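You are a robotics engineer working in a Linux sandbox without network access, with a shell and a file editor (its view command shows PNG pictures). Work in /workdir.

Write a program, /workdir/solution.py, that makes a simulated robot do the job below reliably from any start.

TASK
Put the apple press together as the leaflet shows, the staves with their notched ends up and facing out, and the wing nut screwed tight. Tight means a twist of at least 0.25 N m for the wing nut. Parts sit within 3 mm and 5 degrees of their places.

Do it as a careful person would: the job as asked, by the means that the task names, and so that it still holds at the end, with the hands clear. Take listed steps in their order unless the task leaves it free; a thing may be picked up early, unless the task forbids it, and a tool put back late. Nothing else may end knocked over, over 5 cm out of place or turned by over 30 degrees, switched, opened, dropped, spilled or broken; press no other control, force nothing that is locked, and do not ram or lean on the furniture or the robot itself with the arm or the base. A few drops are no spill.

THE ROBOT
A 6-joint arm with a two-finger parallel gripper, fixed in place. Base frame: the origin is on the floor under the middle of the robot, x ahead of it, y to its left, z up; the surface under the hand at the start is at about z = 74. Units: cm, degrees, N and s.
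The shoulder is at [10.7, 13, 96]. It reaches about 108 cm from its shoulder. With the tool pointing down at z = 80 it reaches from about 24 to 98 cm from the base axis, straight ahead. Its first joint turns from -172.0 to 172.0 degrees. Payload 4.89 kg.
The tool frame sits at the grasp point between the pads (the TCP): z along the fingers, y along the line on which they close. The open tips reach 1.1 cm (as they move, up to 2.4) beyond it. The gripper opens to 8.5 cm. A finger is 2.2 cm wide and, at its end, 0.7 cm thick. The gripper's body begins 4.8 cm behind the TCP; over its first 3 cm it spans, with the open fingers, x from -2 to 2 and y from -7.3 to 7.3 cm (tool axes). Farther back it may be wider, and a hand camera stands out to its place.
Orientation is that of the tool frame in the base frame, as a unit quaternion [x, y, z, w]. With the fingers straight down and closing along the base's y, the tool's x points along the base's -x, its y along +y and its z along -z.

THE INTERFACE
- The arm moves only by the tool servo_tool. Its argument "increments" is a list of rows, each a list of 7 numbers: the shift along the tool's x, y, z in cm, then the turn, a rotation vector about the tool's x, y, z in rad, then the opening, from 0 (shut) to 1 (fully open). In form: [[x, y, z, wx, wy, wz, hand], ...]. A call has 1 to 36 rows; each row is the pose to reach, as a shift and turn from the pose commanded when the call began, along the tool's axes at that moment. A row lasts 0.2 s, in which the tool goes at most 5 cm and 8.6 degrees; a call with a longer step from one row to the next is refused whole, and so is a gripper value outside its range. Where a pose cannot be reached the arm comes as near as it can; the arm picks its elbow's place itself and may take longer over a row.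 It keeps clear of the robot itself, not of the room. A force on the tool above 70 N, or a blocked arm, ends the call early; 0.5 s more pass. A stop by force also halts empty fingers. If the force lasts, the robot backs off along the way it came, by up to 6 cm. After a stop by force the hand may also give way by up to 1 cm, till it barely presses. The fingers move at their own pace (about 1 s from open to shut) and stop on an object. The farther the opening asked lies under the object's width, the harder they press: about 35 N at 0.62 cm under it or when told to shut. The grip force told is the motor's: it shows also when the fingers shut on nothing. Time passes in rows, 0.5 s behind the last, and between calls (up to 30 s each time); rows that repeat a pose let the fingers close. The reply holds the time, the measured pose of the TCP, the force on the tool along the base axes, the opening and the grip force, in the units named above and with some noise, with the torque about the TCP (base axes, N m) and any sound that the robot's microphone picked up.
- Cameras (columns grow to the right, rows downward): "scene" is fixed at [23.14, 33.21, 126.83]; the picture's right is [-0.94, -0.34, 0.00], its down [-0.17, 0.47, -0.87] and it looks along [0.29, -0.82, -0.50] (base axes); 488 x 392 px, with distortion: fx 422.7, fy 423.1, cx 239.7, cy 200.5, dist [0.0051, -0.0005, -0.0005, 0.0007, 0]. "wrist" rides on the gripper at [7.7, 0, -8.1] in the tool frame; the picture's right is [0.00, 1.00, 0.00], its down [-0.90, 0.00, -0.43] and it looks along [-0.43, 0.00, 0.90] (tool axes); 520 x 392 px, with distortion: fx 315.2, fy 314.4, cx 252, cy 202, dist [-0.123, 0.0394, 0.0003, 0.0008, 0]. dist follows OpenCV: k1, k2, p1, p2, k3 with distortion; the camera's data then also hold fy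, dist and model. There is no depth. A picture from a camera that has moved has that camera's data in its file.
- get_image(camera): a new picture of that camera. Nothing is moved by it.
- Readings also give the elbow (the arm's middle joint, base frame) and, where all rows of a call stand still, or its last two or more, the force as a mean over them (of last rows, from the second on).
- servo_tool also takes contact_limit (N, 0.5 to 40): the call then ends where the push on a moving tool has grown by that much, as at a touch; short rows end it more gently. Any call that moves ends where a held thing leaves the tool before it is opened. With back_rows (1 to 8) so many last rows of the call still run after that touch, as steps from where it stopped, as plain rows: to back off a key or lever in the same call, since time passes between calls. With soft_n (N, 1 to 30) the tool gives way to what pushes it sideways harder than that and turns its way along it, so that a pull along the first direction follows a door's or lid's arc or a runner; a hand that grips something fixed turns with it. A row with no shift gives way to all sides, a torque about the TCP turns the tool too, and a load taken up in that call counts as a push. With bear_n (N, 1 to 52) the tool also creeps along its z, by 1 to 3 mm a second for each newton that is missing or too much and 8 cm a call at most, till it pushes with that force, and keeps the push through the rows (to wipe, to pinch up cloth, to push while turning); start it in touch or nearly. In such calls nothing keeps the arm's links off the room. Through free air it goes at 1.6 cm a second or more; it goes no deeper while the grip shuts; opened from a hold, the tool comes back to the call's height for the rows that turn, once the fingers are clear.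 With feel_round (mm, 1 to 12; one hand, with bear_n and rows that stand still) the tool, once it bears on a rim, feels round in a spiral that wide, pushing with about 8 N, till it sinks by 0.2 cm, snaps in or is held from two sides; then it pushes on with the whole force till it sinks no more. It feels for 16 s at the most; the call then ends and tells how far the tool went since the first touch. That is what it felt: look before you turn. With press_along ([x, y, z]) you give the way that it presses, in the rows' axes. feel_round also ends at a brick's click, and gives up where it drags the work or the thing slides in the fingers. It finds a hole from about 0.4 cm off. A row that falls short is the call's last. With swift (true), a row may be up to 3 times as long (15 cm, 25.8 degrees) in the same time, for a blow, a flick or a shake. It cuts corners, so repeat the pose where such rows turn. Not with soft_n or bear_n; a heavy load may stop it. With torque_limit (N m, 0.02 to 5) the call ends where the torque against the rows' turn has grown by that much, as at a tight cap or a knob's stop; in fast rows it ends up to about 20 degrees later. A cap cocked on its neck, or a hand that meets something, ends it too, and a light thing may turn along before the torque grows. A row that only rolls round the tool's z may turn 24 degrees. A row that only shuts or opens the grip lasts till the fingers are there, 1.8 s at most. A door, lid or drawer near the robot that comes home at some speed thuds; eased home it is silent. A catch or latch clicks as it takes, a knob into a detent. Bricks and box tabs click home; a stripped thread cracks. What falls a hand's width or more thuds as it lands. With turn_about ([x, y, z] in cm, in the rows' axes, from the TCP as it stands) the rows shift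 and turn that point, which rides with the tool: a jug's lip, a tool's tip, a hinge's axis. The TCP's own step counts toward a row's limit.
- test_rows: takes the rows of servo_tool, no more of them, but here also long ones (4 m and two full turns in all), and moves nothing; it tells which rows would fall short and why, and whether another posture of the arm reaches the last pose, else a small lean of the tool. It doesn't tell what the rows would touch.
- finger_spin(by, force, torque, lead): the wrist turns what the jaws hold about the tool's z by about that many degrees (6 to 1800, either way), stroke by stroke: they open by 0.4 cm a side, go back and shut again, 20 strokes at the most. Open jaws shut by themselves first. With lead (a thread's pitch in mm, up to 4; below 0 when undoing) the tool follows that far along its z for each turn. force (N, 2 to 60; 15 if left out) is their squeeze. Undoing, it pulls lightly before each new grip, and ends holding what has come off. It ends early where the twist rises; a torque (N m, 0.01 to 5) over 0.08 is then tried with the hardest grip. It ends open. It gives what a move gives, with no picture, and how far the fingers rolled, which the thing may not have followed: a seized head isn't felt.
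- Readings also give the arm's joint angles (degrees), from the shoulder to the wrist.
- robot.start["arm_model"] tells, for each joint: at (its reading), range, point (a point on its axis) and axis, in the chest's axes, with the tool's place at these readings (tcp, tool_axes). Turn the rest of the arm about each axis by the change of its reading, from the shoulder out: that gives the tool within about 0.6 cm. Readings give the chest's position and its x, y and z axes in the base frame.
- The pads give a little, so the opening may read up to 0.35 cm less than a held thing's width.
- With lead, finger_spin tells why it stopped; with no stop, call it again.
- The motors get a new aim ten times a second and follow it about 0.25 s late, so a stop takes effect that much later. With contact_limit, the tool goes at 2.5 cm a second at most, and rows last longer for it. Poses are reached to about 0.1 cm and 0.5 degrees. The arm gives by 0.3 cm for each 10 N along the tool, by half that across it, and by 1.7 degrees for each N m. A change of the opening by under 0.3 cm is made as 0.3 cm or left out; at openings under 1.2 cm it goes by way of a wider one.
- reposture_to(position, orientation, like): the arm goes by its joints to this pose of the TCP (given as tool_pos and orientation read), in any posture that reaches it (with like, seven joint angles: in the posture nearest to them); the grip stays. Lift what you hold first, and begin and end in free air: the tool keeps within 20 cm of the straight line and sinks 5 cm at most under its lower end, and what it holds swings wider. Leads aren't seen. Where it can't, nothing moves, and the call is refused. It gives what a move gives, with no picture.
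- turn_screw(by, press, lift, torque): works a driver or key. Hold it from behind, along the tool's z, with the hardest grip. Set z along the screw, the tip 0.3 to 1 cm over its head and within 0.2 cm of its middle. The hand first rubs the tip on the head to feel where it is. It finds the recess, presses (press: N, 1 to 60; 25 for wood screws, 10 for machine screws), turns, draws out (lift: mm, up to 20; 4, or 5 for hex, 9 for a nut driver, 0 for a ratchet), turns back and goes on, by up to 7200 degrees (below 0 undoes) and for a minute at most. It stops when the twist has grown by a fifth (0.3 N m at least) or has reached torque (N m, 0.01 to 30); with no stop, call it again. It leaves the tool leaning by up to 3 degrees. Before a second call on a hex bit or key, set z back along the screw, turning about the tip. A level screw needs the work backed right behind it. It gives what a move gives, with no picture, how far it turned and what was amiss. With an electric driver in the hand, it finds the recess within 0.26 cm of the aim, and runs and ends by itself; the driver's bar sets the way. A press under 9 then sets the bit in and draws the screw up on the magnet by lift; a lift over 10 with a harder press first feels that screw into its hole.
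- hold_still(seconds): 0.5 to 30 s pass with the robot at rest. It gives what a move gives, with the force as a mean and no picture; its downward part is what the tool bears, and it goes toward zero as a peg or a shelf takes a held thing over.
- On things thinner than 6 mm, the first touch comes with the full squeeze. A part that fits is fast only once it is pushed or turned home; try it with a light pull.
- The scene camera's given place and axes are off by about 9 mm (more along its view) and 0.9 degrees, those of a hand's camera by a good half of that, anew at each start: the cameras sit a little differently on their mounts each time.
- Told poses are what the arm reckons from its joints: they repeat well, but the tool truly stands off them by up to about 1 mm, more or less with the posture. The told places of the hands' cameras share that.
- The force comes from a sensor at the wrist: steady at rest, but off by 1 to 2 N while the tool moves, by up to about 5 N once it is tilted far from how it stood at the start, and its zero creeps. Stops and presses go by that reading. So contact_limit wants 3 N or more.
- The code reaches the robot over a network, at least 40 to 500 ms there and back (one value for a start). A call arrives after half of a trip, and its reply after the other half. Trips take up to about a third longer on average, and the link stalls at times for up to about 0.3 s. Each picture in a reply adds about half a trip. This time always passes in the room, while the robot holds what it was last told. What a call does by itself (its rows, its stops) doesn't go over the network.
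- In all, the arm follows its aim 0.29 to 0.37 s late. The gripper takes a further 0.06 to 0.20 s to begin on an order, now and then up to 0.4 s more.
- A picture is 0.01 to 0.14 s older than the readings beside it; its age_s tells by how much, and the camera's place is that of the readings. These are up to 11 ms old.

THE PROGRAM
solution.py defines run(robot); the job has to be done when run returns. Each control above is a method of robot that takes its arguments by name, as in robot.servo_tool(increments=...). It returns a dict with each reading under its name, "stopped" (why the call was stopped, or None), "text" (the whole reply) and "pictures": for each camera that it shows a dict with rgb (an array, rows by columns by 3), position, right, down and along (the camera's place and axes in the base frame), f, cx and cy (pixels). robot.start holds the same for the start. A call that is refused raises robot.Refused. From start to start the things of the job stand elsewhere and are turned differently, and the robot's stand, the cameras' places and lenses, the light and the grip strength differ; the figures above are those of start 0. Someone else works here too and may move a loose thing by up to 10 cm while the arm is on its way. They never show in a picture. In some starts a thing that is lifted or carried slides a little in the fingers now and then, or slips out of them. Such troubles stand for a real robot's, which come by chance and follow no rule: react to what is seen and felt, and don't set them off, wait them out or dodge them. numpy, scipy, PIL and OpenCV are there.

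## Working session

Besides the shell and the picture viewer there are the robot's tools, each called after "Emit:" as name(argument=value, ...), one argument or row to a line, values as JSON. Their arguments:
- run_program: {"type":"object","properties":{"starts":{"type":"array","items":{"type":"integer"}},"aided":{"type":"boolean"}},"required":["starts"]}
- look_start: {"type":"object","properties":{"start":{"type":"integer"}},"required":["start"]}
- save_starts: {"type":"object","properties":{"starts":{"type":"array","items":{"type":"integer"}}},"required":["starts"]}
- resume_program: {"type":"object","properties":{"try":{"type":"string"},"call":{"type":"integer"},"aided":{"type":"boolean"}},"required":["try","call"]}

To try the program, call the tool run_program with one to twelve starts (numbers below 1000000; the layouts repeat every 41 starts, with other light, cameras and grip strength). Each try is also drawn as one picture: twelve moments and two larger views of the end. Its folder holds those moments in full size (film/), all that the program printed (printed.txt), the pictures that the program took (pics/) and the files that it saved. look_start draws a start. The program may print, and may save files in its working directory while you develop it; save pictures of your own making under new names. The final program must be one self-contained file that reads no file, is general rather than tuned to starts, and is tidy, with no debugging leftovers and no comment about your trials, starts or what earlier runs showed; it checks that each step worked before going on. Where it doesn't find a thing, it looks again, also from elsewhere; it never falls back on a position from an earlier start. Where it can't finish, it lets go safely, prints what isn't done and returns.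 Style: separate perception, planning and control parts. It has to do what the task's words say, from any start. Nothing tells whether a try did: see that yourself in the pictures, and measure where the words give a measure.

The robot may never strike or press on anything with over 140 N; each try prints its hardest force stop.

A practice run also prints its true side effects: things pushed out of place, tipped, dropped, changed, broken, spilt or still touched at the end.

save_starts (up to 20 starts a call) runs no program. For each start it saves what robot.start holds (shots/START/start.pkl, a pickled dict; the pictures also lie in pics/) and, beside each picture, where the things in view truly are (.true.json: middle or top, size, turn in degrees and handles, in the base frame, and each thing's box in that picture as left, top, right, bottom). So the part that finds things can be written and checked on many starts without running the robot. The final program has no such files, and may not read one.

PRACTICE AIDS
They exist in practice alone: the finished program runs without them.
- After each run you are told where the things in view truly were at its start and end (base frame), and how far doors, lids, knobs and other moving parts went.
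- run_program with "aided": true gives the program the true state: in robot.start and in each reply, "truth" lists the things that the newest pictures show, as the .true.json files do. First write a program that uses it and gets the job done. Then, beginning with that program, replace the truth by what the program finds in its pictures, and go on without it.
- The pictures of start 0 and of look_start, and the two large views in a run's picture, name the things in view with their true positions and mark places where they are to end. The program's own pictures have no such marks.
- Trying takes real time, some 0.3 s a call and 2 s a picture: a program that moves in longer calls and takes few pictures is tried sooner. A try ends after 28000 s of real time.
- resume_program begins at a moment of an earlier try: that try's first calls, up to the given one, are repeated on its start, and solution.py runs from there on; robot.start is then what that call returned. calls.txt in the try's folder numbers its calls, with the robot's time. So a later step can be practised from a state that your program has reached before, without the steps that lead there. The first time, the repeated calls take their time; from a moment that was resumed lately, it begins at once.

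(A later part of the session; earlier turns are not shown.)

```bash
cd /workdir/dev; cat src/c_pictures.py
```

```text
# =============================================================================
# Perception: pictures, colours and the fitting of shapes to edges
# =============================================================================

# Hue is (G - B) / (R - B) and saturation (R - B) / R, with the table taken as grey.
# Each colour: the ranges of hue and of saturation that belong to it.
COLOURS = {
    "red": ((-0.15, 0.18), (0.30, 1.10)),
    "walnut": ((0.325, 0.44), (0.30, 0.64)),
    "oak": ((0.385, 0.535), (0.45, 0.90)),
    "beech": ((0.44, 0.60), (0.36, 0.68)),
    "pine": ((0.555, 0.70), (0.24, 0.52)),
    "brass": ((0.53, 1.10), (0.20, 1.10)),
    "floor": ((0.20, 0.335), (0.40, 0.80)),
}


def step(values, edge, width):
    return np.clip((values - edge) / width + 0.5, 0, 1)


def sample(image, pixels):
    """The image's values at pixel positions (any leading shape), interpolated."""
    where = np.ascontiguousarray(pixels.reshape(-1, 2), np.float32)
    padded = np.zeros((-(-len(where) // 1024) * 1024 or 1024, 2), np.float32)
    padded[:len(where)] = where
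    values = cv2.remap(image, padded.reshape(-1, 1024, 2), None, cv2.INTER_LINEAR, borderMode=cv2.BORDER_REPLICATE)
    return values.reshape(-1, *image.shape[2:])[:len(where)].reshape(*pixels.shape[:-1], *image.shape[2:])


def dark_spots(image):
    """Where the image has small round dark spots."""
    logarithm, found = np.log(image + 0.1), 0
    for size in (0.8, 2.0, 3.5):
        smooth = cv2.GaussianBlur(logarithm, (0, 0), size)
        xx, yy, xy = (cv2.Sobel(smooth, -1, a, b) / 4 for a, b in ((2, 0), (0, 2), (1, 1)))
        found = np.maximum(found, (size ** 2 + 1) * ((xx + yy) / 2 - 1.5 * np.hypot((xx - yy) / 2, xy)))
    return step(found, 0.04, 0.04)


class Eye:
    """What is known of the hand's camera: where it sits and what it takes for grey."""

    def __init__(self):
        self.mount = CAMERA_MOUNT.copy()
        self.grey = None

    def balance(self, images):
        pixels = np.concatenate([image[:240:3, ::3].reshape(-1, 3) for image in images]).astype(float) + 1
        pixels = pixels[(pixels.min(1) > 0.72 * pixels.max(1)) & (pixels.max(1) > 70) & (pixels.max(1) < 245)]
        tint = np.log(pixels / pixels[:, 1:2])
        middle = np.median(tint, 0)
        for reach in (0.06, 0.04, 0.03, 0.03):
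            middle = np.median(tint[np.abs(tint - middle).max(1) < reach], 0)
        self.grey = np.exp(middle)


class Picture:
    """A picture of the hand's camera, with the pose of the tool when it was taken."""

    def __init__(self, data, eye, opening):
        self.eye, self.opening, self.raw = eye, opening, np.asarray(data["rgb"])
        axes = np.array([data["right"], data["down"], data["along"]], float).T
        self.tool = frame(Rotation.from_matrix(axes).as_matrix(), data["position"]) @ inverse(CAMERA_MOUNT)
        self.focal = np.array([data["f"], data.get("fy", data["f"])], float)
        self.centre = np.array([data["cx"], data["cy"]], float)
        self.distortion = np.array(data.get("dist", np.zeros(5)), float)
        self.size = np.array(self.raw.shape[1::-1])
        self.maps = {}

    @property
    def camera(self):
        return self.tool @ self.eye.mount

    def lens(self, points):
        """Pixels of points given in the camera's axes; far off for those out of view."""
        depth = np.maximum(points[..., 2], 1e-3)
        x, y = np.clip(points[..., 0] / depth, -1.6, 1.6), np.clip(points[..., 1] / depth, -1.6, 1.6)
        k1, k2, p1, p2, k3 = self.distortion
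        r = x * x + y * y
        bulge = 1 + r * (k1 + r * (k2 + r * k3))
        u = x * bulge + 2 * p1 * x * y + p2 * (r + 2 * x * x)
        v = y * bulge + p1 * (r + 2 * y * y) + 2 * p2 * x * y
        return np.stack([u, v], -1) * self.focal + self.centre

    def project(self, points):
        return self.lens(carry(inverse(self.camera), points))

    def within(self, pixels, margin=2):
        return ((pixels > margin) & (pixels < self.size - 1 - margin)).all(-1)

    def shows(self, pixels):
        """Whether pixels lie in the picture and clear of the fingers."""
        return self.within(pixels) & (sample(self.map("fingers"), pixels) < 0.5)

    def paint(self, shape, pose, mask=None):
        """The mask of a shape whose pose is given in the base frame."""
        mask = np.zeros(self.size[::-1], np.float32) if mask is None else mask
        view = inverse(self.camera) @ pose
        for solid in shape.solids:
            points = carry(view, np.r_[solid.corners, spread(solid.starts, solid.ends, 1.5)[0]])
            points = points[points[:, 2] > 1]
            if len(points) > 2:
                hull = cv2.convexHull(np.round(self.lens(points) * 8).astype(np.int32))
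                cv2.fillConvexPoly(mask, hull, 1.0, shift=3)
        return mask

    def map(self, name):
        if name not in self.maps:
            self.maps[name] = self.make_map(name).astype(np.float32)
        return self.maps[name]

    def make_map(self, name):
        if name == "fingers":
            return cv2.dilate(self.paint(make_hand(round(min(self.opening, WIDEST), 1)), self.tool), np.ones((9, 9), np.uint8))
        if name == "rgb":
            rgb = self.raw / self.eye.grey
            level = rgb[:250:2, ::2].reshape(-1, 3)
            level = level[(np.ptp(level, axis=1) < 0.07 * level[:, 1]) & (level[:, 1] > 55), 1]
            return rgb / (np.median(level) if len(level) > 500 else 125.0)
        red, green, blue = cv2.split(cv2.GaussianBlur(self.map("rgb"), (0, 0), 0.7))
        saturation = (red - blue) / (red + 0.02)
        grey = 1 - step(np.abs(saturation), 0.2, 0.1)
        if name == "iron":
            ground = cv2.blur(cv2.morphologyEx(green, cv2.MORPH_CLOSE, np.ones((35, 35), np.uint8)), (15, 15))
            return grey * (1 - step(green / ground.clip(0.6, 1.1), 0.70, 0.2))
        if name == "steel":
            return grey * cv2.dilate(dark_spots(green), np.ones((5, 5), np.uint8))
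        if name == "table":
            return (1 - step(np.abs(saturation), 0.06, 0.03)) * step(green, 0.55, 0.1)
        if name == "paper":
            return step(saturation, 0.055, 0.03) * (1 - step(saturation, 0.2, 0.04)) * step(green, 1.05, 0.15)
        if name == "empty":
            return np.maximum(self.map("table"), cv2.erode(self.map("floor"), np.ones((3, 3), np.uint8)))
        (hue_low, hue_high), (low, high) = COLOURS[name]
        hue = (green - blue) / np.maximum(red - blue, 0.02)
        return (step(hue, hue_low, 0.04) * (1 - step(hue, hue_high, 0.04))
                * step(saturation, low, 0.08) * (1 - step(saturation, high, 0.08)) * step(red, 0.13, 0.06))


LONG_EDGE = 8  # the errors along one straight edge go together, so it is worth only so many points


class Edges:
    """The edges of a thing in one picture: where its shape puts them, and where they are seen."""

    def __init__(self, picture, thing, reach, others=(), held=False):
        self.picture, self.thing, self.held = picture, thing, held
        view = self.view()
        eye = inverse(view)[:3, 3]
        spacing = 3.0 * np.linalg.norm(eye - thing.shape.middle) / picture.focal[0]
        points, tangent, outward, kind = thing.shape.edges(eye, spacing)
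        pixels = picture.lens(carry(view, points))
        along = picture.lens(carry(view, points + 0.01 * unit(tangent))) - pixels
        keep = picture.within(pixels, 4) & (np.linalg.norm(along, axis=1) > 1e-3)
        along = along / np.maximum(np.linalg.norm(along, axis=1, keepdims=True), 1e-9)
        normal = along[:, ::-1] * [1, -1]
        out = picture.lens(carry(view, points + 0.01 * unit(outward))) - pixels
        normal *= np.where((normal * out).sum(1) < 0, -1, 1)[:, None]
        if thing.shape.name != "pads":
            keep &= (sample(picture.map("fingers"), pixels) < 0.5) | (held & (kind == CREASE))
        world = picture.camera @ view
        for other in others:
            if other is not thing and keep.any():
                relative = inverse(other.pose) @ world
                keep[keep] = ~other.shape.hides(carry(relative, eye), carry(relative, points[keep]), 0.05)
        self.points, self.normal, self.kind = points[keep], normal[keep], kind[keep, None]
        self.worth = np.minimum(1, LONG_EDGE * spacing / np.linalg.norm(tangent[keep], axis=1))
        self.seen, self.weight = self.search(pixels[keep], along[keep], reach)

    def view(self):
        """The thing's pose in the camera's axes; a held thing's pose is in the tool's frame."""
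        camera = self.picture.eye.mount if self.held else self.picture.camera
        return inverse(camera) @ self.thing.pose

    def search(self, pixels, along, reach):
        """Looks across each expected edge for a change of colour of the right kind."""
        if not len(pixels):
            return pixels, np.zeros(0)
        offsets = np.arange(-reach - 2, reach + 2.01, 0.5)
        lines = pixels[:, None] + offsets[:, None] * self.normal[:, None]
        picture, colour = self.picture, self.thing.shape.colour
        rgb = sum(sample(picture.map("rgb"), lines + side * along[:, None]) for side in (-0.7, 0.7)) / 2
        slope = (rgb[:, 2:] - rgb[:, :-2])[:, 3:-3]
        strength = np.linalg.norm(slope, axis=2)
        score = np.where(self.kind == CREASE, strength, np.maximum(-slope @ [0.7, 0.5, 0.3], 0))
        if (self.kind == OUTLINE).any():
            belongs = sample(picture.map(colour), lines)
            leaves = np.clip(belongs[:, :-8] - belongs[:, 8:], 0, 1)
            outline = strength * leaves
            if colour == "iron":
                outline = np.maximum(outline, slope.mean(2))
            score = np.where(self.kind == OUTLINE, outline, score)
        strength = np.where(self.kind == SHADE, score, strength)
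        peak = np.zeros(score.shape, bool)
        peak[:, 1:-1] = (strength[:, 1:-1] >= strength[:, :-2]) & (strength[:, 1:-1] > strength[:, 2:])
        offsets = offsets[4:-4]
        rank = np.sqrt(score) * peak * np.exp(-0.5 * (offsets / (0.8 * reach)) ** 2)
        best = np.clip(rank.argmax(1), 1, len(offsets) - 2)
        rows = np.arange(len(best))
        before, at, after = (strength[rows, best + k] for k in (-1, 0, 1))
        finer = np.clip(0.5 * (before - after) / np.minimum(before - 2 * at + after, -1e-6), -0.5, 0.5)
        weight = step(score[rows, best] * peak[rows, best], 0.06, 0.06)
        return pixels + (offsets[best] + 0.5 * finer)[:, None] * self.normal, weight

    def misfit(self):
        return ((self.picture.lens(carry(self.view(), self.points)) - self.seen) * self.normal).sum(1)

    def slopes(self):
        """How the misfit changes with a twist of the thing and with one of the camera."""
        view = self.view()
        inside = carry(view, self.points)
        at = self.picture.lens(inside)
        slope = np.stack([((self.picture.lens(inside + 1e-3 * axis) - at) * self.normal).sum(1) / 1e-3
                          for axis in np.eye(3)], 1)
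        local = slope @ view[:3, :3]
        return np.c_[local, np.cross(self.points, local)], -np.c_[slope, np.cross(inside, slope)]

    def agreement(self, tolerance=1.0):
        """The number of edge points that are seen where the shape puts them, and of all."""
        return float(((np.abs(self.misfit()) < tolerance) * self.weight).sum()), len(self.points)


STANDING = np.array([3.0, 3.0, 0.003, 0.0005, 0.0005, 0.5])
ANY_WAY = np.array([2.0, 2.0, 2.0, 0.3, 0.3, 0.3])
MOUNT_PLAY = np.array([0.5, 0.5, 0.5, 0.012, 0.012, 0.012])
EDGE_NOISE = 1.0


def fit(thing, pictures, play=STANDING, reaches=(8, 4, 2.5, 2), others=(), held=False, pivot=None, calibrate=False):
    """Moves the thing until its edges lie on those in the pictures.

    play is how far it may be off along and about the axes that its pose is given in (turning
    about pivot); with calibrate the camera's mount is found as well.  Returns the share of its edges that is then seen in place.
    """
    eye, prior = pictures[0].eye, thing.pose.copy()
    axes = np.kron(np.eye(4), prior[:3, :3])
    axes[6:, 6:] = np.eye(6)
    axes[:3, 3:6] = prior[:3, :3] @ np.cross(thing.shape.middle if pivot is None else pivot, np.eye(3))
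    firmness = axes.T @ np.diag(1 / np.r_[play, MOUNT_PLAY if calibrate else np.full(6, 1e-6)] ** 2) @ axes
    for reach in reaches:
        found = [Edges(picture, thing, reach, others, held) for picture in pictures]
        found = [edges for edges in found if len(edges.points)]
        marks = [Edges(picture, Thing(PAD_MARKS, np.eye(4)), reach, held=True) for picture in pictures[:3 * calibrate]]
        for scale in (0.5 * reach, 0.35 * reach, 0.25 * reach):
            off = np.r_[to_twist(inverse(prior) @ thing.pose), to_twist(inverse(CAMERA_MOUNT) @ eye.mount) * calibrate]
            normal, right = firmness, firmness @ off
            for edges in found + marks:
                misfit, slopes = edges.misfit(), np.hstack(edges.slopes())
                slopes[:, :6] *= edges.thing is thing
                weight = edges.weight * edges.worth / (1 + (misfit / scale) ** 2) ** 2 / EDGE_NOISE ** 2
                normal = normal + slopes.T @ (slopes * weight[:, None])
                right = right + slopes.T @ (misfit * weight)
            change = -np.linalg.solve(normal, right)
            thing.pose = thing.pose @ from_twist(change[:6])
            if calibrate:
                eye.mount = eye.mount @ from_twist(change[6:])
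    good, total = np.sum([edges.agreement() for edges in found] + [(0, 0)], axis=0)
    return good / max(total, 25)
```

```bash
cd /workdir/dev; cat src/d_find.py
```

```text
# =============================================================================
# Perception: finding things on the table
# =============================================================================

AREA = np.array([(-25.0, -125.0), (130.0, 125.0)])
ROBOT_FOOT = 60.0
LAYERS = np.array([0.4, 1.1, 1.9, 3.2, 5.0, 7.0, 8.8, 10.3])


def resting(shape, tilt=np.eye(4)):
    """The shape, tilted so, on the table with its middle over the origin."""
    middle, lowest = carry(tilt, shape.middle), carry(tilt, shape.corners)[:, 2].min()
    return shift(-middle[0], -middle[1], TABLE - lowest) @ tilt


class Volume:
    """A grid over a stretch of the table, and where each of its points lies in some pictures."""

    def __init__(self, pictures, low, high, layers=LAYERS, cell=0.5):
        self.low, self.cell, self.layers = np.array(low, float), cell, layers
        self.points = grid(*(np.arange(a, b, cell) for a, b in zip(low, high)), [TABLE])[:, :, 0].astype(np.float32)
        self.views, self.made = [], {}
        for picture in pictures:
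            rough = self.points[::8, ::8]
            inside = np.any([picture.within(picture.project(rough + z * UP), -60) for z in layers[[0, -1]]], 0)
            if inside.any():
                window = tuple(slice(max(8 * index.min() - 8, 0), 8 * index.max() + 8) for index in np.nonzero(inside))
                pixels = np.array([picture.project(self.points[window] + z * UP) for z in layers], np.float32)
                self.views.append((picture, (slice(None), *window), pixels, picture.shows(pixels)))
        self.count = self.votes(lambda picture: np.ones(picture.size[::-1], np.float32))

    def votes(self, map_of):
        """At each point, the sum over the pictures of a map's value."""
        total = np.zeros((len(self.layers), *self.points.shape[:2]), np.float32)
        for picture, window, pixels, shown in self.views:
            total[window] += sample(map_of(picture), pixels) * shown
        return total

    def evidence(self, colour):
        """Near 1 where all pictures show the colour; below zero where they show the bare table."""
        if colour not in self.made:
            votes = self.votes(lambda picture: picture.map(colour))
            if colour != "steel":
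                votes -= self.votes(lambda picture: picture.map("empty") * (1 - picture.map(colour)))
            self.made[colour] = votes / (self.count + 0.3)
        return self.made[colour]

    def candidates(self, shape, rest, headings, count):
        """The likeliest poses of a shape that lies on the table as rest says."""
        evidence = self.evidence(shape.colour)
        span = np.arange(-1, 1.001, 1 / np.ceil((shape.radius + 2) / self.cell))
        span *= self.cell / (span[1] - span[0])
        scores = np.zeros((len(headings), *evidence.shape[1:]), np.float32)
        for score, heading in zip(scores, headings):
            around = carry(inverse(turn("z", heading) @ rest), grid(span, span, TABLE + self.layers))
            distance = shape.distance(around)
            inside = (distance < 0.15) & (distance > -3.0)
            shell = (distance > 0.8) & (distance < 2.0) & inside.any((0, 1))
            for k in np.nonzero(inside.any((0, 1)))[0]:
                score += cv2.filter2D(evidence[k], -1, np.float32(inside[..., k] / inside.sum()))
                score -= cv2.filter2D(evidence[k].clip(0), -1, np.float32(0.7 * shell[..., k] / shell.sum()))
        best, found = scores.max(0), []
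        peaks = np.argwhere((best == ndimage.maximum_filter(best, 5)) & (best > 0.08))
        for i, j in peaks[np.argsort(-best[tuple(peaks.T)])][:count]:
            found.append(flat(*self.points[i, j, :2], headings[scores[:, i, j].argmax()], 0) @ rest)
        return found


def support(thing, pictures, others=()):
    """How many edge points are seen where the thing's pose puts them, and how many should be."""
    return np.sum([Edges(picture, thing, 2, others).agreement() for picture in pictures] + [(0, 0)], axis=0)


def in_view(thing, pictures):
    return [picture for picture in pictures if picture.within(picture.project(thing.middle), -40)]


def spun(pose, shape, degrees):
    """The pose turned about the upright through the shape's middle."""
    middle = shift(*carry(pose, shape.middle))
    return middle @ turn("z", degrees) @ inverse(middle) @ pose


def best_fit(shape, poses, pictures, others=(), reaches=(5, 3, 2)):
    """Fits the shape from each pose; returns the best thing, and the share of its edges that is seen."""
    fits = []
    for pose in poses:
        thing = Thing(shape, pose)
        thing.pictures = in_view(thing, pictures)
        share = fit(thing, thing.pictures, reaches=reaches, others=others) if thing.pictures else 0
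        fits.append((thing, share))
    return max(fits, key=lambda found: found[1], default=(None, 0))


def overlaps(thing, others):
    inner = (thing.shape.corners + thing.shape.middle) / 2
    points = carry(thing.pose, np.r_[inner, thing.shape.middle[None]])
    return any(other.shape.distance(carry(inverse(other.pose), points)).min() < -0.1 for other in others)


Look = namedtuple("Look", "headings spins reaches")
ROUND, TWOFOLD, ALL_WAYS = (0,), range(0, 180, 10), range(0, 360, 10)
LOOKS = {
    LEAFLET: Look(range(0, 360, 6), (0, 180), (25, 15, 8, 4, 2)),
    HOLDER: Look(TWOFOLD, (0,), (8, 5, 3, 2)),
    FOLLOWER: Look(ROUND, (0,), (6, 3, 2)),
    BLOCK: Look(TWOFOLD, (0,), (6, 3, 2)),
    HOOP: Look(TWOFOLD, (0, -7, 7, -14, 14), (6, 4, 3, 2)),
    STRAINER: Look(ROUND, (0, 11, 22, 33), (5, 3, 2)),
    COLLAR: Look(ROUND, (0,), (6, 3, 2)),
    NUT: Look(ALL_WAYS, (0, 180), (6, 3, 2)),
    STAVE: Look(TWOFOLD, (0, -20, 20, 180, 160, 200), (6, 4, 3, 2)),
}


def find(shape, volume, pictures, others, number=1, rests=None, least=0.4):
    """Finds up to a number of things of one shape that are not among the others."""
    look, found = LOOKS[shape], []
    for rest in rests or [resting(shape)]:
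        for pose in volume.candidates(shape, rest, look.headings, 2 * number + 3):
            if not overlaps(Thing(shape, pose), others):
                poses = [spun(pose, shape, degrees) for degrees in look.spins]
                found.append(best_fit(shape, poses, pictures, others, look.reaches))
    kept = []
    for thing, share in sorted(found, key=lambda pair: -pair[1]):
        if share > least and len(kept) < number and not overlaps(thing, [*others, *kept]):
            kept.append(thing)
    return kept


IN_HAND = np.array([0.4, 0.06, 0.4, 0.01, 0.08, 0.01])
BETWEEN_PADS = np.array([1, 0, 1, 0, 1, 0])


class Load(Thing):
    """A part between the fingers; its pose is in the tool's frame."""

    def remember(self, picture):
        """Notes how the fit sees the part before it is lifted, so that only changes count later."""
        seen = Thing(self.shape, self.pose)
        self.share = fit(seen, [picture], IN_HAND, (4, 3, 2), held=True, pivot=inverse(self.pose)[:3, 3])
        log("  gripped", round(self.share, 2), loc(self.pose, seen.pose))  #D
        self.pose = from_twist(to_twist(seen.pose @ inverse(self.pose)) * (1 - BETWEEN_PADS)) @ self.pose
        self.bias = inverse(seen.pose) @ self.pose
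        overlay("%04d_grip" % picture.time, picture, [], [seen])  #D

    def check(self, picture):
        """Follows the part if it has slid; returns whether it is still seen."""
        fits = []
        for slid in (0, -0.4, 0.4):
            seen = Thing(self.shape, self.pose @ inverse(self.bias) @ shift(z=slid))
            share = fit(seen, [picture], IN_HAND, (6, 3, 2), held=True, pivot=inverse(self.pose)[:3, 3])
            fits.append((share - 0.2 * abs(slid), seen))
        share, seen = max(fits, key=lambda found: found[0])
        log("  held", round(share, 2), loc(self.pose, seen.pose @ self.bias))  #D
        overlay("%04d_held" % picture.time, picture, [], [seen])  #D
        self.pose = seen.pose @ self.bias
        return share > 0.5 * self.share


class Clutter:
    """Whatever else stands about: the space that no picture shows as empty or as a known thing."""

    def __init__(self, pictures, known):
        self.cell, heights = 2.0, np.arange(1.0, 40, 2.0)
        volume = Volume(pictures, *AREA, layers=heights, cell=self.cell)

        def unexplained(picture):
            mask = picture.map("empty").copy()
            for thing in known:
                picture.paint(thing.shape, thing.pose, mask)
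            return 1 - cv2.dilate(cv2.blur(mask, (3, 3)), np.ones((7, 7), np.uint8))

        empty = volume.votes(lambda picture: cv2.blur(picture.map("empty"), (7, 7))) > 0.8
        foot = (volume.votes(unexplained)[0] > 0.6) & ~empty[0]
        foot &= np.linalg.norm(volume.points[..., :2], axis=2) > ROBOT_FOOT
        filled = ndimage.binary_opening(foot, np.ones((2, 2))) & ~np.logical_or.accumulate(empty, 0)
        filled[0, 0, 0] = True
        self.field = (ndimage.distance_transform_edt(~filled) - 1) * self.cell
        self.origin = np.array([TABLE + heights[0], *AREA[0]])
        bare = volume.votes(lambda picture: cv2.blur(picture.map("table"), (5, 5)))[0] > 0.6
        patches = ndimage.label(ndimage.binary_opening(bare, np.ones((3, 3))))[0]
        top = volume.points[patches == np.bincount(patches[patches > 0], minlength=2).argmax()]
        self.table = Solid(np.r_[top - 50 * UP, top + 50 * UP])

    def distance(self, points):
        index = (points[..., [2, 0, 1]] - self.origin) / self.cell
        above = np.maximum(index[..., 0] - len(self.field) + 1, 0) * self.cell
        found = ndimage.map_coordinates(self.field, index.reshape(-1, 3).T, order=1, mode="nearest")
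        return found.reshape(above.shape) + above
```

```bash
cd /workdir/dev; cat src/e_plan.py
```

```text
# =============================================================================
# Planning: the arm's joints, room to move, grasps and routes
# =============================================================================

SHOULDER = np.array([6.0, 0.0, 96.0])
UPPER_ARM, FOREARM, WRIST_SIDE, WRIST_DROP, HAND_LENGTH = 42.5, 39.22, 13.39, 10.0, 24.2
JOINT_LOW = np.array([-113.0, -85.0, 5.0, -55.0, 12.0, -172.0])
JOINT_HIGH = np.array([150.0, 105.0, 158.0, 255.0, 165.0, 172.0])
FAR = 4.0
STAND_OFF = 9.0


def swing_axes(swing):
    zero = np.zeros_like(swing)
    return np.stack([np.cos(swing), np.sin(swing), zero], -1), np.stack([-np.sin(swing), np.cos(swing), zero], -1)


def arm_at(joints):
    """For rows of six joint angles: the tool's poses, and the elbow and the three wrist joints."""
    swing, lift, bend, pitch, yaw, roll = np.radians(joints).T[..., None]
    out, side = swing_axes(swing[:, 0])
    elbow = SHOULDER + UPPER_ARM * (np.sin(lift) * out + np.cos(lift) * UP)
    first = elbow + FOREARM * (np.sin(lift + bend) * out + np.cos(lift + bend) * UP)
    slope = lift + bend - pitch
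    ahead = np.cos(slope) * out - np.sin(slope) * UP
    second = first + WRIST_SIDE * side
    third = second + WRIST_DROP * ahead
    z = np.cos(yaw) * side - np.sin(yaw) * (np.cos(slope) * UP + np.sin(slope) * out)
    x = -np.cos(roll) * ahead - np.sin(roll) * np.cross(z, ahead)
    poses = np.tile(np.eye(4), (len(joints), 1, 1))
    poses[:, :3] = np.stack([x, np.cross(z, x), z, third + HAND_LENGTH * z], -1)
    return poses, (elbow, first, second, third)


def joints_for(poses):
    """The joint angles, elbow up, for each of the tool's poses; NaN where it is out of reach."""
    x, z = poses[:, :3, 0], poses[:, :3, 2]
    third = poses[:, :3, 3] - HAND_LENGTH * z - SHOULDER
    with np.errstate(invalid="ignore", divide="ignore"):
        swing = np.arctan2(third[:, 1], third[:, 0]) - np.arcsin(WRIST_SIDE / np.hypot(third[:, 0], third[:, 1]))
        out, side = swing_axes(swing)
        ahead = unit(np.cross(z, side))
        first = third - WRIST_DROP * ahead
        along, up = (first * out).sum(1), first[:, 2]
        bend = np.arccos((along ** 2 + up ** 2 - UPPER_ARM ** 2 - FOREARM ** 2) / (2 * UPPER_ARM * FOREARM))
        lift = np.arctan2(along, up) - np.arctan2(FOREARM * np.sin(bend), UPPER_ARM + FOREARM * np.cos(bend))
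        slope = np.arctan2(-ahead[:, 2], (ahead * out).sum(1))
        roll = np.arctan2(-(x * np.cross(z, ahead)).sum(1), -(x * ahead).sum(1))
        joints = np.degrees(np.c_[swing, lift, bend, lift + bend - slope, np.arccos((z * side).sum(1)), roll])
        joints[~((joints > JOINT_LOW) & (joints < JOINT_HIGH)).all(1)] = np.nan
    return joints


def strain(joints):
    """How near each posture is to the ends of the joints' ranges."""
    room = np.minimum(joints - JOINT_LOW, JOINT_HIGH - joints)
    return (np.clip(1 - room / [12, 10, 30, 30, 35, 12], 0, 1) ** 2).sum(1)


def arm_balls(joints):
    """Balls that cover the arm behind the gripper, and how far they and the hand keep from the robot itself."""
    poses, (elbow, first, second, third) = arm_at(joints)
    side, z = (second - first) / WRIST_SIDE, poses[:, :3, 2]

    def chain(a, b, count):
        return a[:, None] + (b - a)[:, None] * np.linspace(0, 1, count)[:, None]

    upper = chain(SHOULDER + 13.8 * side, elbow + 13.8 * side, 8)
    fore = chain(elbow, first, 9)
    wrist = np.concatenate([chain(first - 2 * side, second, 4), chain(second, third, 3)], 1)
    hand = chain(third - 2 * z, third + 9 * z, 4)
    balls = np.concatenate([upper, fore, wrist, hand], 1)
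    radii = np.r_[np.full(8, 6.5), np.full(9, 5.0), np.full(7, 5.0), np.full(4, 4.8)]
    corners = np.array([(8.2, 0, -10.3), (0, 5, -7), (0, -5, -7), (0, 0, 0), (-3.5, 0, -10.5), (0, 0, -12)])
    outer = np.concatenate([corners @ poses[:, :3, :3].swapaxes(1, 2) + poses[:, None, :3, 3], hand], 1)
    column = np.broadcast_to(SHOULDER + np.outer(np.arange(-40, 8, 6), UP), (len(joints), 8, 3))
    inner = np.concatenate([upper, fore, column], 1)
    apart = np.linalg.norm(outer[:, :, None] - inner[:, None], axis=-1)
    apart -= np.r_[np.full(6, 3.0), np.full(4, 4.5)][:, None] + np.r_[np.full(8, 7.0), np.full(9, 5.0), np.full(8, 11.0)]
    return balls, radii, apart.min((1, 2))


class Cloud:
    """Points on the skin of some solids, in bunches, for quick tests of distance."""

    def __init__(self, solids, spacing=1.0):
        points = np.concatenate([solid.skin(spacing) for solid in solids])
        bunches = [points[np.unique(np.round(points / 0.35), axis=0, return_index=True)[1]]]
        while len(bunches[0]) > 40:
            ordered = [bunch[np.argsort(bunch[:, np.ptp(bunch, axis=0).argmax()])] for bunch in bunches]
            bunches = [half for bunch in ordered for half in np.array_split(bunch, 2)]
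        self.points = np.array([np.resize(bunch, (len(bunches[0]), 3)) for bunch in bunches])
        self.centres = (self.points.min(1) + self.points.max(1)) / 2
        self.radii = np.linalg.norm(self.points - self.centres[:, None], axis=2).max(1)

    def distance(self, poses, things):
        """For each pose of the cloud, its distance to the nearest of the things, up to FAR."""
        least = np.full(len(poses), FAR)
        for thing in things:
            local = (inverse(thing.pose) @ poses)[:, :3].swapaxes(1, 2)
            rough = thing.shape.distance(self.centres @ local[:, :3] + local[:, 3:])
            pose, bunch = np.nonzero(rough - self.radii < np.minimum(least, (rough + self.radii).min(1) + 1e-6)[:, None])
            fine = thing.shape.distance(self.points[bunch] @ local[pose, :3] + local[pose, 3:])
            np.minimum.at(least, pose, fine.min(1))
        return least


@functools.lru_cache(None)
def hand_cloud(opening):
    return Cloud(make_hand(opening).bulk)


@functools.lru_cache(None)
def shape_cloud(shape):
    return Cloud(shape.bulk)


TABLE_TOP = Thing(Shape("table", "table", [box((-300, 300), (-300, 300), (-50, 0))]), flat(0, 0))


def clearances(poses, opening, things, own=()):
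    """For each pose of the tool: its joints, the room between robot and things, and that to the table and own.

    The room is below zero where the pose is out of reach.
    """
    joints = joints_for(poses)
    room, under = np.full((2, len(poses)), -1.0)
    live = np.nonzero(~np.isnan(joints[:, 0]))[0]
    cloud = hand_cloud(round(min(opening, WIDEST), 1))
    under[live] = cloud.distance(poses[live], [TABLE_TOP, *own])
    live = live[under[live] > -0.5]
    if len(live):
        balls, radii, least = arm_balls(joints[live])
        least = np.where(least > 0, FAR, -1)
        for thing in [TABLE_TOP, *things]:
            least = np.minimum(least, (thing.shape.distance(carry(inverse(thing.pose), balls)) - radii).min(1))
        room[live] = np.minimum(least, cloud.distance(poses[live], things))
    return joints, room, under


Grasp = namedtuple("Grasp", "pose width cost")


def pinches(lowest, closing, down, width, tilts, cost=0.0, best=0.0):
    """Grasps that close along an axis, leaning about it from down, with the pads reaching as far as lowest."""
    closing, down = np.array(closing, float), np.array(down, float)
    across = np.cross(closing, down)
    grasps = []
    for tilt, sign in itertools.product(tilts, (1, -1)):
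        s, c = np.sin(np.radians(tilt)), np.cos(np.radians(tilt))
        z, y = c * down - s * across, sign * closing
        tip = lowest - 1.1 * abs(s) * down - 1.2 * s * across
        pose = frame(np.c_[np.cross(y, z), y, z], tip - tip_reach(width) * z)
        grasps.append(Grasp(pose, width, cost + (abs(abs(tilt) - best) / 30) ** 2))
    return grasps


def camera_low(grasps):
    """The grasps in which the camera is on the lower side of the hand, and sees what hangs under it."""
    return [grasp for grasp in grasps if grasp.pose[2, 0] < 0]


def both_ways(*tilts):
    return sorted({sign * tilt for tilt in tilts for sign in (1, -1)})


def spins(step_degrees):
    return np.array([turn("z", angle) for angle in np.arange(0, 360, step_degrees)])


class Handling:
    """How a part may be held.

    grasps are for putting it on the press, others only for setting it down elsewhere;
    turns leave it looking the same; it comes down on its place from the height entry.
    """

    def __init__(self, grasps, others, turns, entry):
        self.grasps, self.turns, self.entry = grasps + others, turns, entry
        self.final = np.arange(len(self.grasps)) < len(grasps)


X, Y, Z = np.eye(3)
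LEANS = both_ways(0, 12, 24, 36, 48, 60, 72, 84)
HANDLING = {
    STAVE: Handling(
        camera_low(pinches((-0.175, 0, 8.9), X, -Z, 1.05, both_ways(8, 16, 24, 32, 40), best=24)),
        pinches((-0.175, 0, 8.9), X, -Z, 1.05, both_ways(0, 52, 64, 76), 0.3)
        + pinches((0, 0, 7.8), Y, -Z, 3.8, LEANS, 0.3),
        spins(360), RING_TOP - FLOOR),
    STRAINER: Handling(
        pinches((0, 0, 0.6), X, -Z, 2.4, (32, 38, 44, 50, 56), best=38),
        pinches((0, 0, 0.6), X, -Z, 2.4, (0, 15, 64)), spins(15), SPINDLE_TOP - FLOOR),
    HOOP: Handling(
        pinches((8.3, 0, 0.2), Y, -Z, 1.35, (0, -12, -24, -36, -48), best=12), [], spins(180), 2.5),
    FOLLOWER: Handling(
        pinches((0, 0, 7.0), X, -Z, 2.95, (20, 28, 36, 44, 52), best=24),
        pinches((0, 0, 6.0), X, -Z, 2.95, (0, 20, 40, 55, 65, 72, 80, 88)), spins(15), 14.5),
    BLOCK: Handling(
        pinches((0, 0, 0.5), Y, -Z, 4.2, both_ways(0, 12, 24, 36, 48)), [], spins(180), 5.3),
    COLLAR: Handling(
        pinches((0, 0, 0.15), X, -Z, 3.7, (0, 12, 24, 36)), [], spins(15), 2.9),
    NUT: Handling(
        pinches((0, 0, 1.0), X, -Z, NUT_SPAN, (0,)),
        pinches((0, 1.03, 2.06), X, Y, NUT_SPAN, both_ways(0, 30, 38, 45, 52), best=45)
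        + pinches((0, -1.03, 2.06), X, -Y, NUT_SPAN, both_ways(0, 30, 38, 45, 52), best=45), spins(180), 0.6),
}


def jaws_round(grasp, taking):
    """The opening with which the hand comes to a part or leaves it."""
    return min(grasp.width + (2.4 if taking else 1.2), WIDEST)


def grasp_costs(shape, pose, things, taking, rise, usable):
    """For each usable grasp and each turn of a part at this pose, the cost of taking or leaving it there."""
    handling = HANDLING[shape]
    costs = np.full((len(handling.grasps), len(handling.turns)), np.inf)
    backs = np.array([shift(z=-back) for back in (0, 2, 4.5, STAND_OFF)])
    rises = np.array([shift(z=height) for height in np.linspace(0, rise, int(rise / 2.5) + 2)[1:]])
    for width in {grasp.width for grasp in handling.grasps}:
        chosen = [k for k, grasp in enumerate(handling.grasps) if grasp.width == width and usable[k]]
        if not chosen:
            continue
        tools = (pose @ handling.turns @ np.array([handling.grasps[k].pose for k in chosen])[:, None]).reshape(-1, 4, 4)
        opening = jaws_round(handling.grasps[chosen[0]], taking)
        stages = [(np.eye(4), back, opening, [Thing(shape, pose)]) for back in backs]
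        stages += [(up, np.eye(4), width, []) for up in rises]
        live, worst = np.arange(len(tools)), np.zeros(len(tools))
        for up, back, jaws, own in stages:
            joints, room, under = clearances(up @ tools[live] @ back, jaws, things, own)
            if own and not back[2, 3]:
                first = np.full((len(tools), 6), np.nan)
                first[live] = joints
            cost = 2 * strain(joints) + 4 * np.clip(1 - room / 2, 0, 1) ** 2
            worst[live] = np.maximum(worst[live], cost)
            live = live[(room > 0.25) & (under > 0.08) & (np.abs(joints - first[live]).max(1) < 90)]
        found = np.full(len(tools), np.inf)
        found[live] = worst[live]
        costs[chosen] = found.reshape(len(chosen), -1)
    return costs + np.array([grasp.cost / 2 for grasp in handling.grasps])[:, None]


def straight(start, goal, spacing=2.0):
    distance, angle = gap(start, goal)
    count = int(np.ceil(max(distance / spacing, angle / (1.9 * spacing), 1e-9)))
    return np.array([between(start, goal, (k + 1) / count) for k in range(count)])


def sweep(start, goal):
    """The tool's poses while the joints go evenly from one posture to another."""
    a, b = joints_for(np.array([start, goal]))
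    if np.abs(a - b).max() < 1e-6:
        return goal[None]
    poses = arm_at(np.linspace(a, b, 400))[0]
    moved = np.linalg.norm(np.diff(poses[:, :3, 3], axis=0), axis=1)
    turned = np.degrees(np.linalg.norm(np.diff(poses[:, :3, :3], axis=0), axis=(1, 2)) / np.sqrt(2))
    way = np.cumsum(np.maximum(moved / 1.7, turned / 3.2))
    picked = np.searchsorted(way, np.linspace(0, way[-1], int(way[-1]) + 2)[1:-1])
    return np.concatenate([poses[picked + 1], goal[None]])


def aloft(pose, height):
    """The pose raised to a height, and drawn in or out as far as it takes to be in easy reach."""
    if pose[2, 3] >= height:
        return pose
    out = unit((pose[:3, 3] - SHOULDER) * [1, 1, 0])
    pulls = np.array([0, -1, 1, -2, 2, -4, 4, -6, 6, -9, 9, -12, 12, -16, -20])
    poses = np.array([shift(*(pull * out + (height - pose[2, 3]) * UP)) @ pose for pull in pulls])
    joints = joints_for(poses)
    cost = np.nan_to_num(np.abs(pulls) + 3 * strain(joints), nan=np.inf)
    return poses[cost.argmin()] if np.isfinite(cost.min()) else None


def passable(path, opening, things, held, margin):
    """Whether robot and load keep the margin along a path; straight above its ends less will do."""
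    joints, room, under = clearances(path, opening, things)
    if np.isnan(joints).any() or np.abs(np.diff(joints, axis=0)).max() > 30:
        return False
    rooms = [room, under]
    if held:
        rooms.append(shape_cloud(held.shape).distance(path @ held.pose, [TABLE_TOP, *things]))
    steps = np.diff(path, axis=0)
    way = np.r_[0, np.cumsum(np.linalg.norm(steps[:, :2, 3], axis=1) + 3 * np.linalg.norm(steps[:, :3, :3], axis=(1, 2)))]
    for room in rooms:
        ends = np.minimum(min(room[0], 1) - 0.3 + 0.2 * way, min(room[-1], 1) - 0.3 + 0.2 * (way[-1] - way))
        if (room < np.minimum(margin, ends)).any():
            return False
    return True


def routes(start, goal, opening, things, held=None):
    """Yields free paths between two poses: the low and direct ones first."""
    def vias():
        for height in (0, 92, 97, 102, 107, 112, 118):
            yield aloft(start, height), aloft(goal, height)
        for rise, height in itertools.product((5, 10), (102, 110, 118)):
            ends = [raised(pose, np.clip(height - pose[2, 3], 0, rise)) for pose in (start, goal)]
            yield ends[0], aloft(start, height), aloft(goal, height), ends[1]
        joints = joints_for(np.array([start, goal]))
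        for height, lift, bend in itertools.product((0, 100, 108, 116), (-5, -25), (85, 105)):
            tucked = [arm_at(np.array([[q[0], lift, bend, lift + bend + 10, 90, q[5]]]))[0][0] for q in joints]
            yield aloft(start, height), *tucked, aloft(goal, height)

    for margin in (3.0, 1.5):
        for via in vias():
            if any(pose is None for pose in via) or np.isnan(joints_for(np.array(via))).any():
                continue
            legs = [straight(start, via[0]), *map(sweep, via, via[1:]), straight(via[-1], goal)]
            if passable(np.concatenate([start[None], *legs]), opening, things, held, margin):
                yield np.concatenate([leg[(len(leg) - 1) % 2::2] for leg in legs])


def view_of(point, distance, heading, dip):
    """The tool's pose at which the camera looks at a point, toward a heading and so far below level."""
    return shift(*point) @ turn("z", heading + 90) @ turn("x", 90 + dip) @ shift(z=-distance) @ inverse(CAMERA_MOUNT)


def bearing(point):
    return np.degrees(np.arctan2(point[1] - SHOULDER[1], point[0] - SHOULDER[0]))


def survey_views(middle):
    """Views from high above anything on the table, on arcs about the robot either side of a bearing."""
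    arcs = [(33, 124, 72, side) for side in (-22, 9, 40)]
    arcs += [(radius, 122, 66, side) for radius, side in ((56, 38), (68, 24), (56, 10), (68, -4), (56, -18), (68, -30))]
    views = []
    for radius, height, dip, side in arcs:
        heading = max(middle + side, -90)
        views.append(view_of(carry(flat(*SHOULDER[:2], heading, 0), (radius, 0, height)), 0, heading, dip))
    return views


def views_near(point, distance, heading, dip):
    """Views of a point that are in easy reach, those most like the one asked for first."""
    options = list(itertools.product((0, 6, 12, 20), (0, -25, 25, -50, 50, -80, 80, 180), (0, -12, 12, -24)))
    poses = np.array([view_of(point, distance + far, heading + side, dip + up) for far, side, up in options])
    cost = np.abs(options) @ [0.08, 0.02, 0.05] + 3 * strain(joints_for(poses))
    return poses[np.argsort(cost)[:np.isfinite(cost).sum()]]


Move = namedtuple("Move", "grasp hold target entry final cost")


def spots_for(shape, things, table, near):
    """Places with free table round them, in easy reach and not far from a point."""
    points = grid(np.arange(-20, 90, 3.0), np.arange(-90, 90, 3.0), [TABLE + 1]).reshape(-1, 3)
    points = points[table.distance(points) < -shape.radius - 4]
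    room = np.min([thing.shape.distance(carry(inverse(thing.pose), points + z * UP)) for thing in things for z in (0, 8)], 0)
    cost = (np.abs(np.linalg.norm((points - SHOULDER)[:, :2], axis=1) - 60) / 10) ** 2
    cost += np.clip(16 - room, 0, None) ** 2 / 15 + np.linalg.norm(points - near, axis=1) / 30
    cost[(room < shape.radius + 2) | (np.vectorize(bearing, signature="(3)->()")(points) < -95)] = np.inf
    spots = []
    while len(spots) < 3 and np.isfinite(cost.min(initial=np.inf)):
        spots.append(points[cost.argmin()])
        cost[np.linalg.norm(points - spots[-1], axis=1) < 9] = np.inf
    return spots


def plan_move(part, places, things, table=None):
    """The best way to take a part to one of its places or, given the table, to a spot on the way there."""
    shape, handling = part.shape, HANDLING[part.shape]
    others = [thing for thing in things if thing is not part]
    every = np.ones(len(handling.grasps), bool)
    taking = grasp_costs(shape, part.pose, others, True, 2.5, handling.final if table is None else every)

    def best(targets, leaving, onward, entry, final):
        total = taking.min(1) + np.min(leaving, 2) + np.reshape(onward, (-1, 1))
        target, k = np.unravel_index(total.argmin(), total.shape)
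        start, end = handling.turns[taking[k].argmin()], handling.turns[leaving[target][k].argmin()]
        grasp = handling.grasps[k]
        return Move(grasp, start @ grasp.pose, targets[target] @ end @ inverse(start), entry, final, total.min())

    leaving = [grasp_costs(shape, place, others, False, handling.entry + 1.5, handling.final) for place in places]
    move = best(places, leaving, 0, handling.entry, True)
    if table is None or move.cost < EASY:
        return move
    headings = np.arange(0, 360 / len(handling.turns), 30)
    stops = [flat(*spot[:2], heading, 0) @ rest for spot in spots_for(shape, others, table, places[0][:3, 3])
             for rest in [resting(shape)] for heading in headings]
    if stops:
        there = [grasp_costs(shape, stop, others, True, 2.5, every) for stop in stops]
        onward = (np.min(there, 2) + np.min(leaving, (0, 2))).min(1) + EASY / 2
        other = best(stops, there, onward, 0.5, False)
        move = min(move, other, key=lambda option: option.cost)
    return move


EASY = 6.0


def adapted(move, part, planned):
    """The move for a part whose pose is now better known, with the hand as near as may be to the planned pose."""
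    turns = HANDLING[part.shape].turns
    turns = spins(1) if len(turns) > 2 else turns
    spin = turns[(part.pose @ turns @ move.hold * planned)[:, :3, :3].sum((1, 2)).argmax()]
    return move._replace(hold=spin @ move.hold, target=move.target @ inverse(spin))
```

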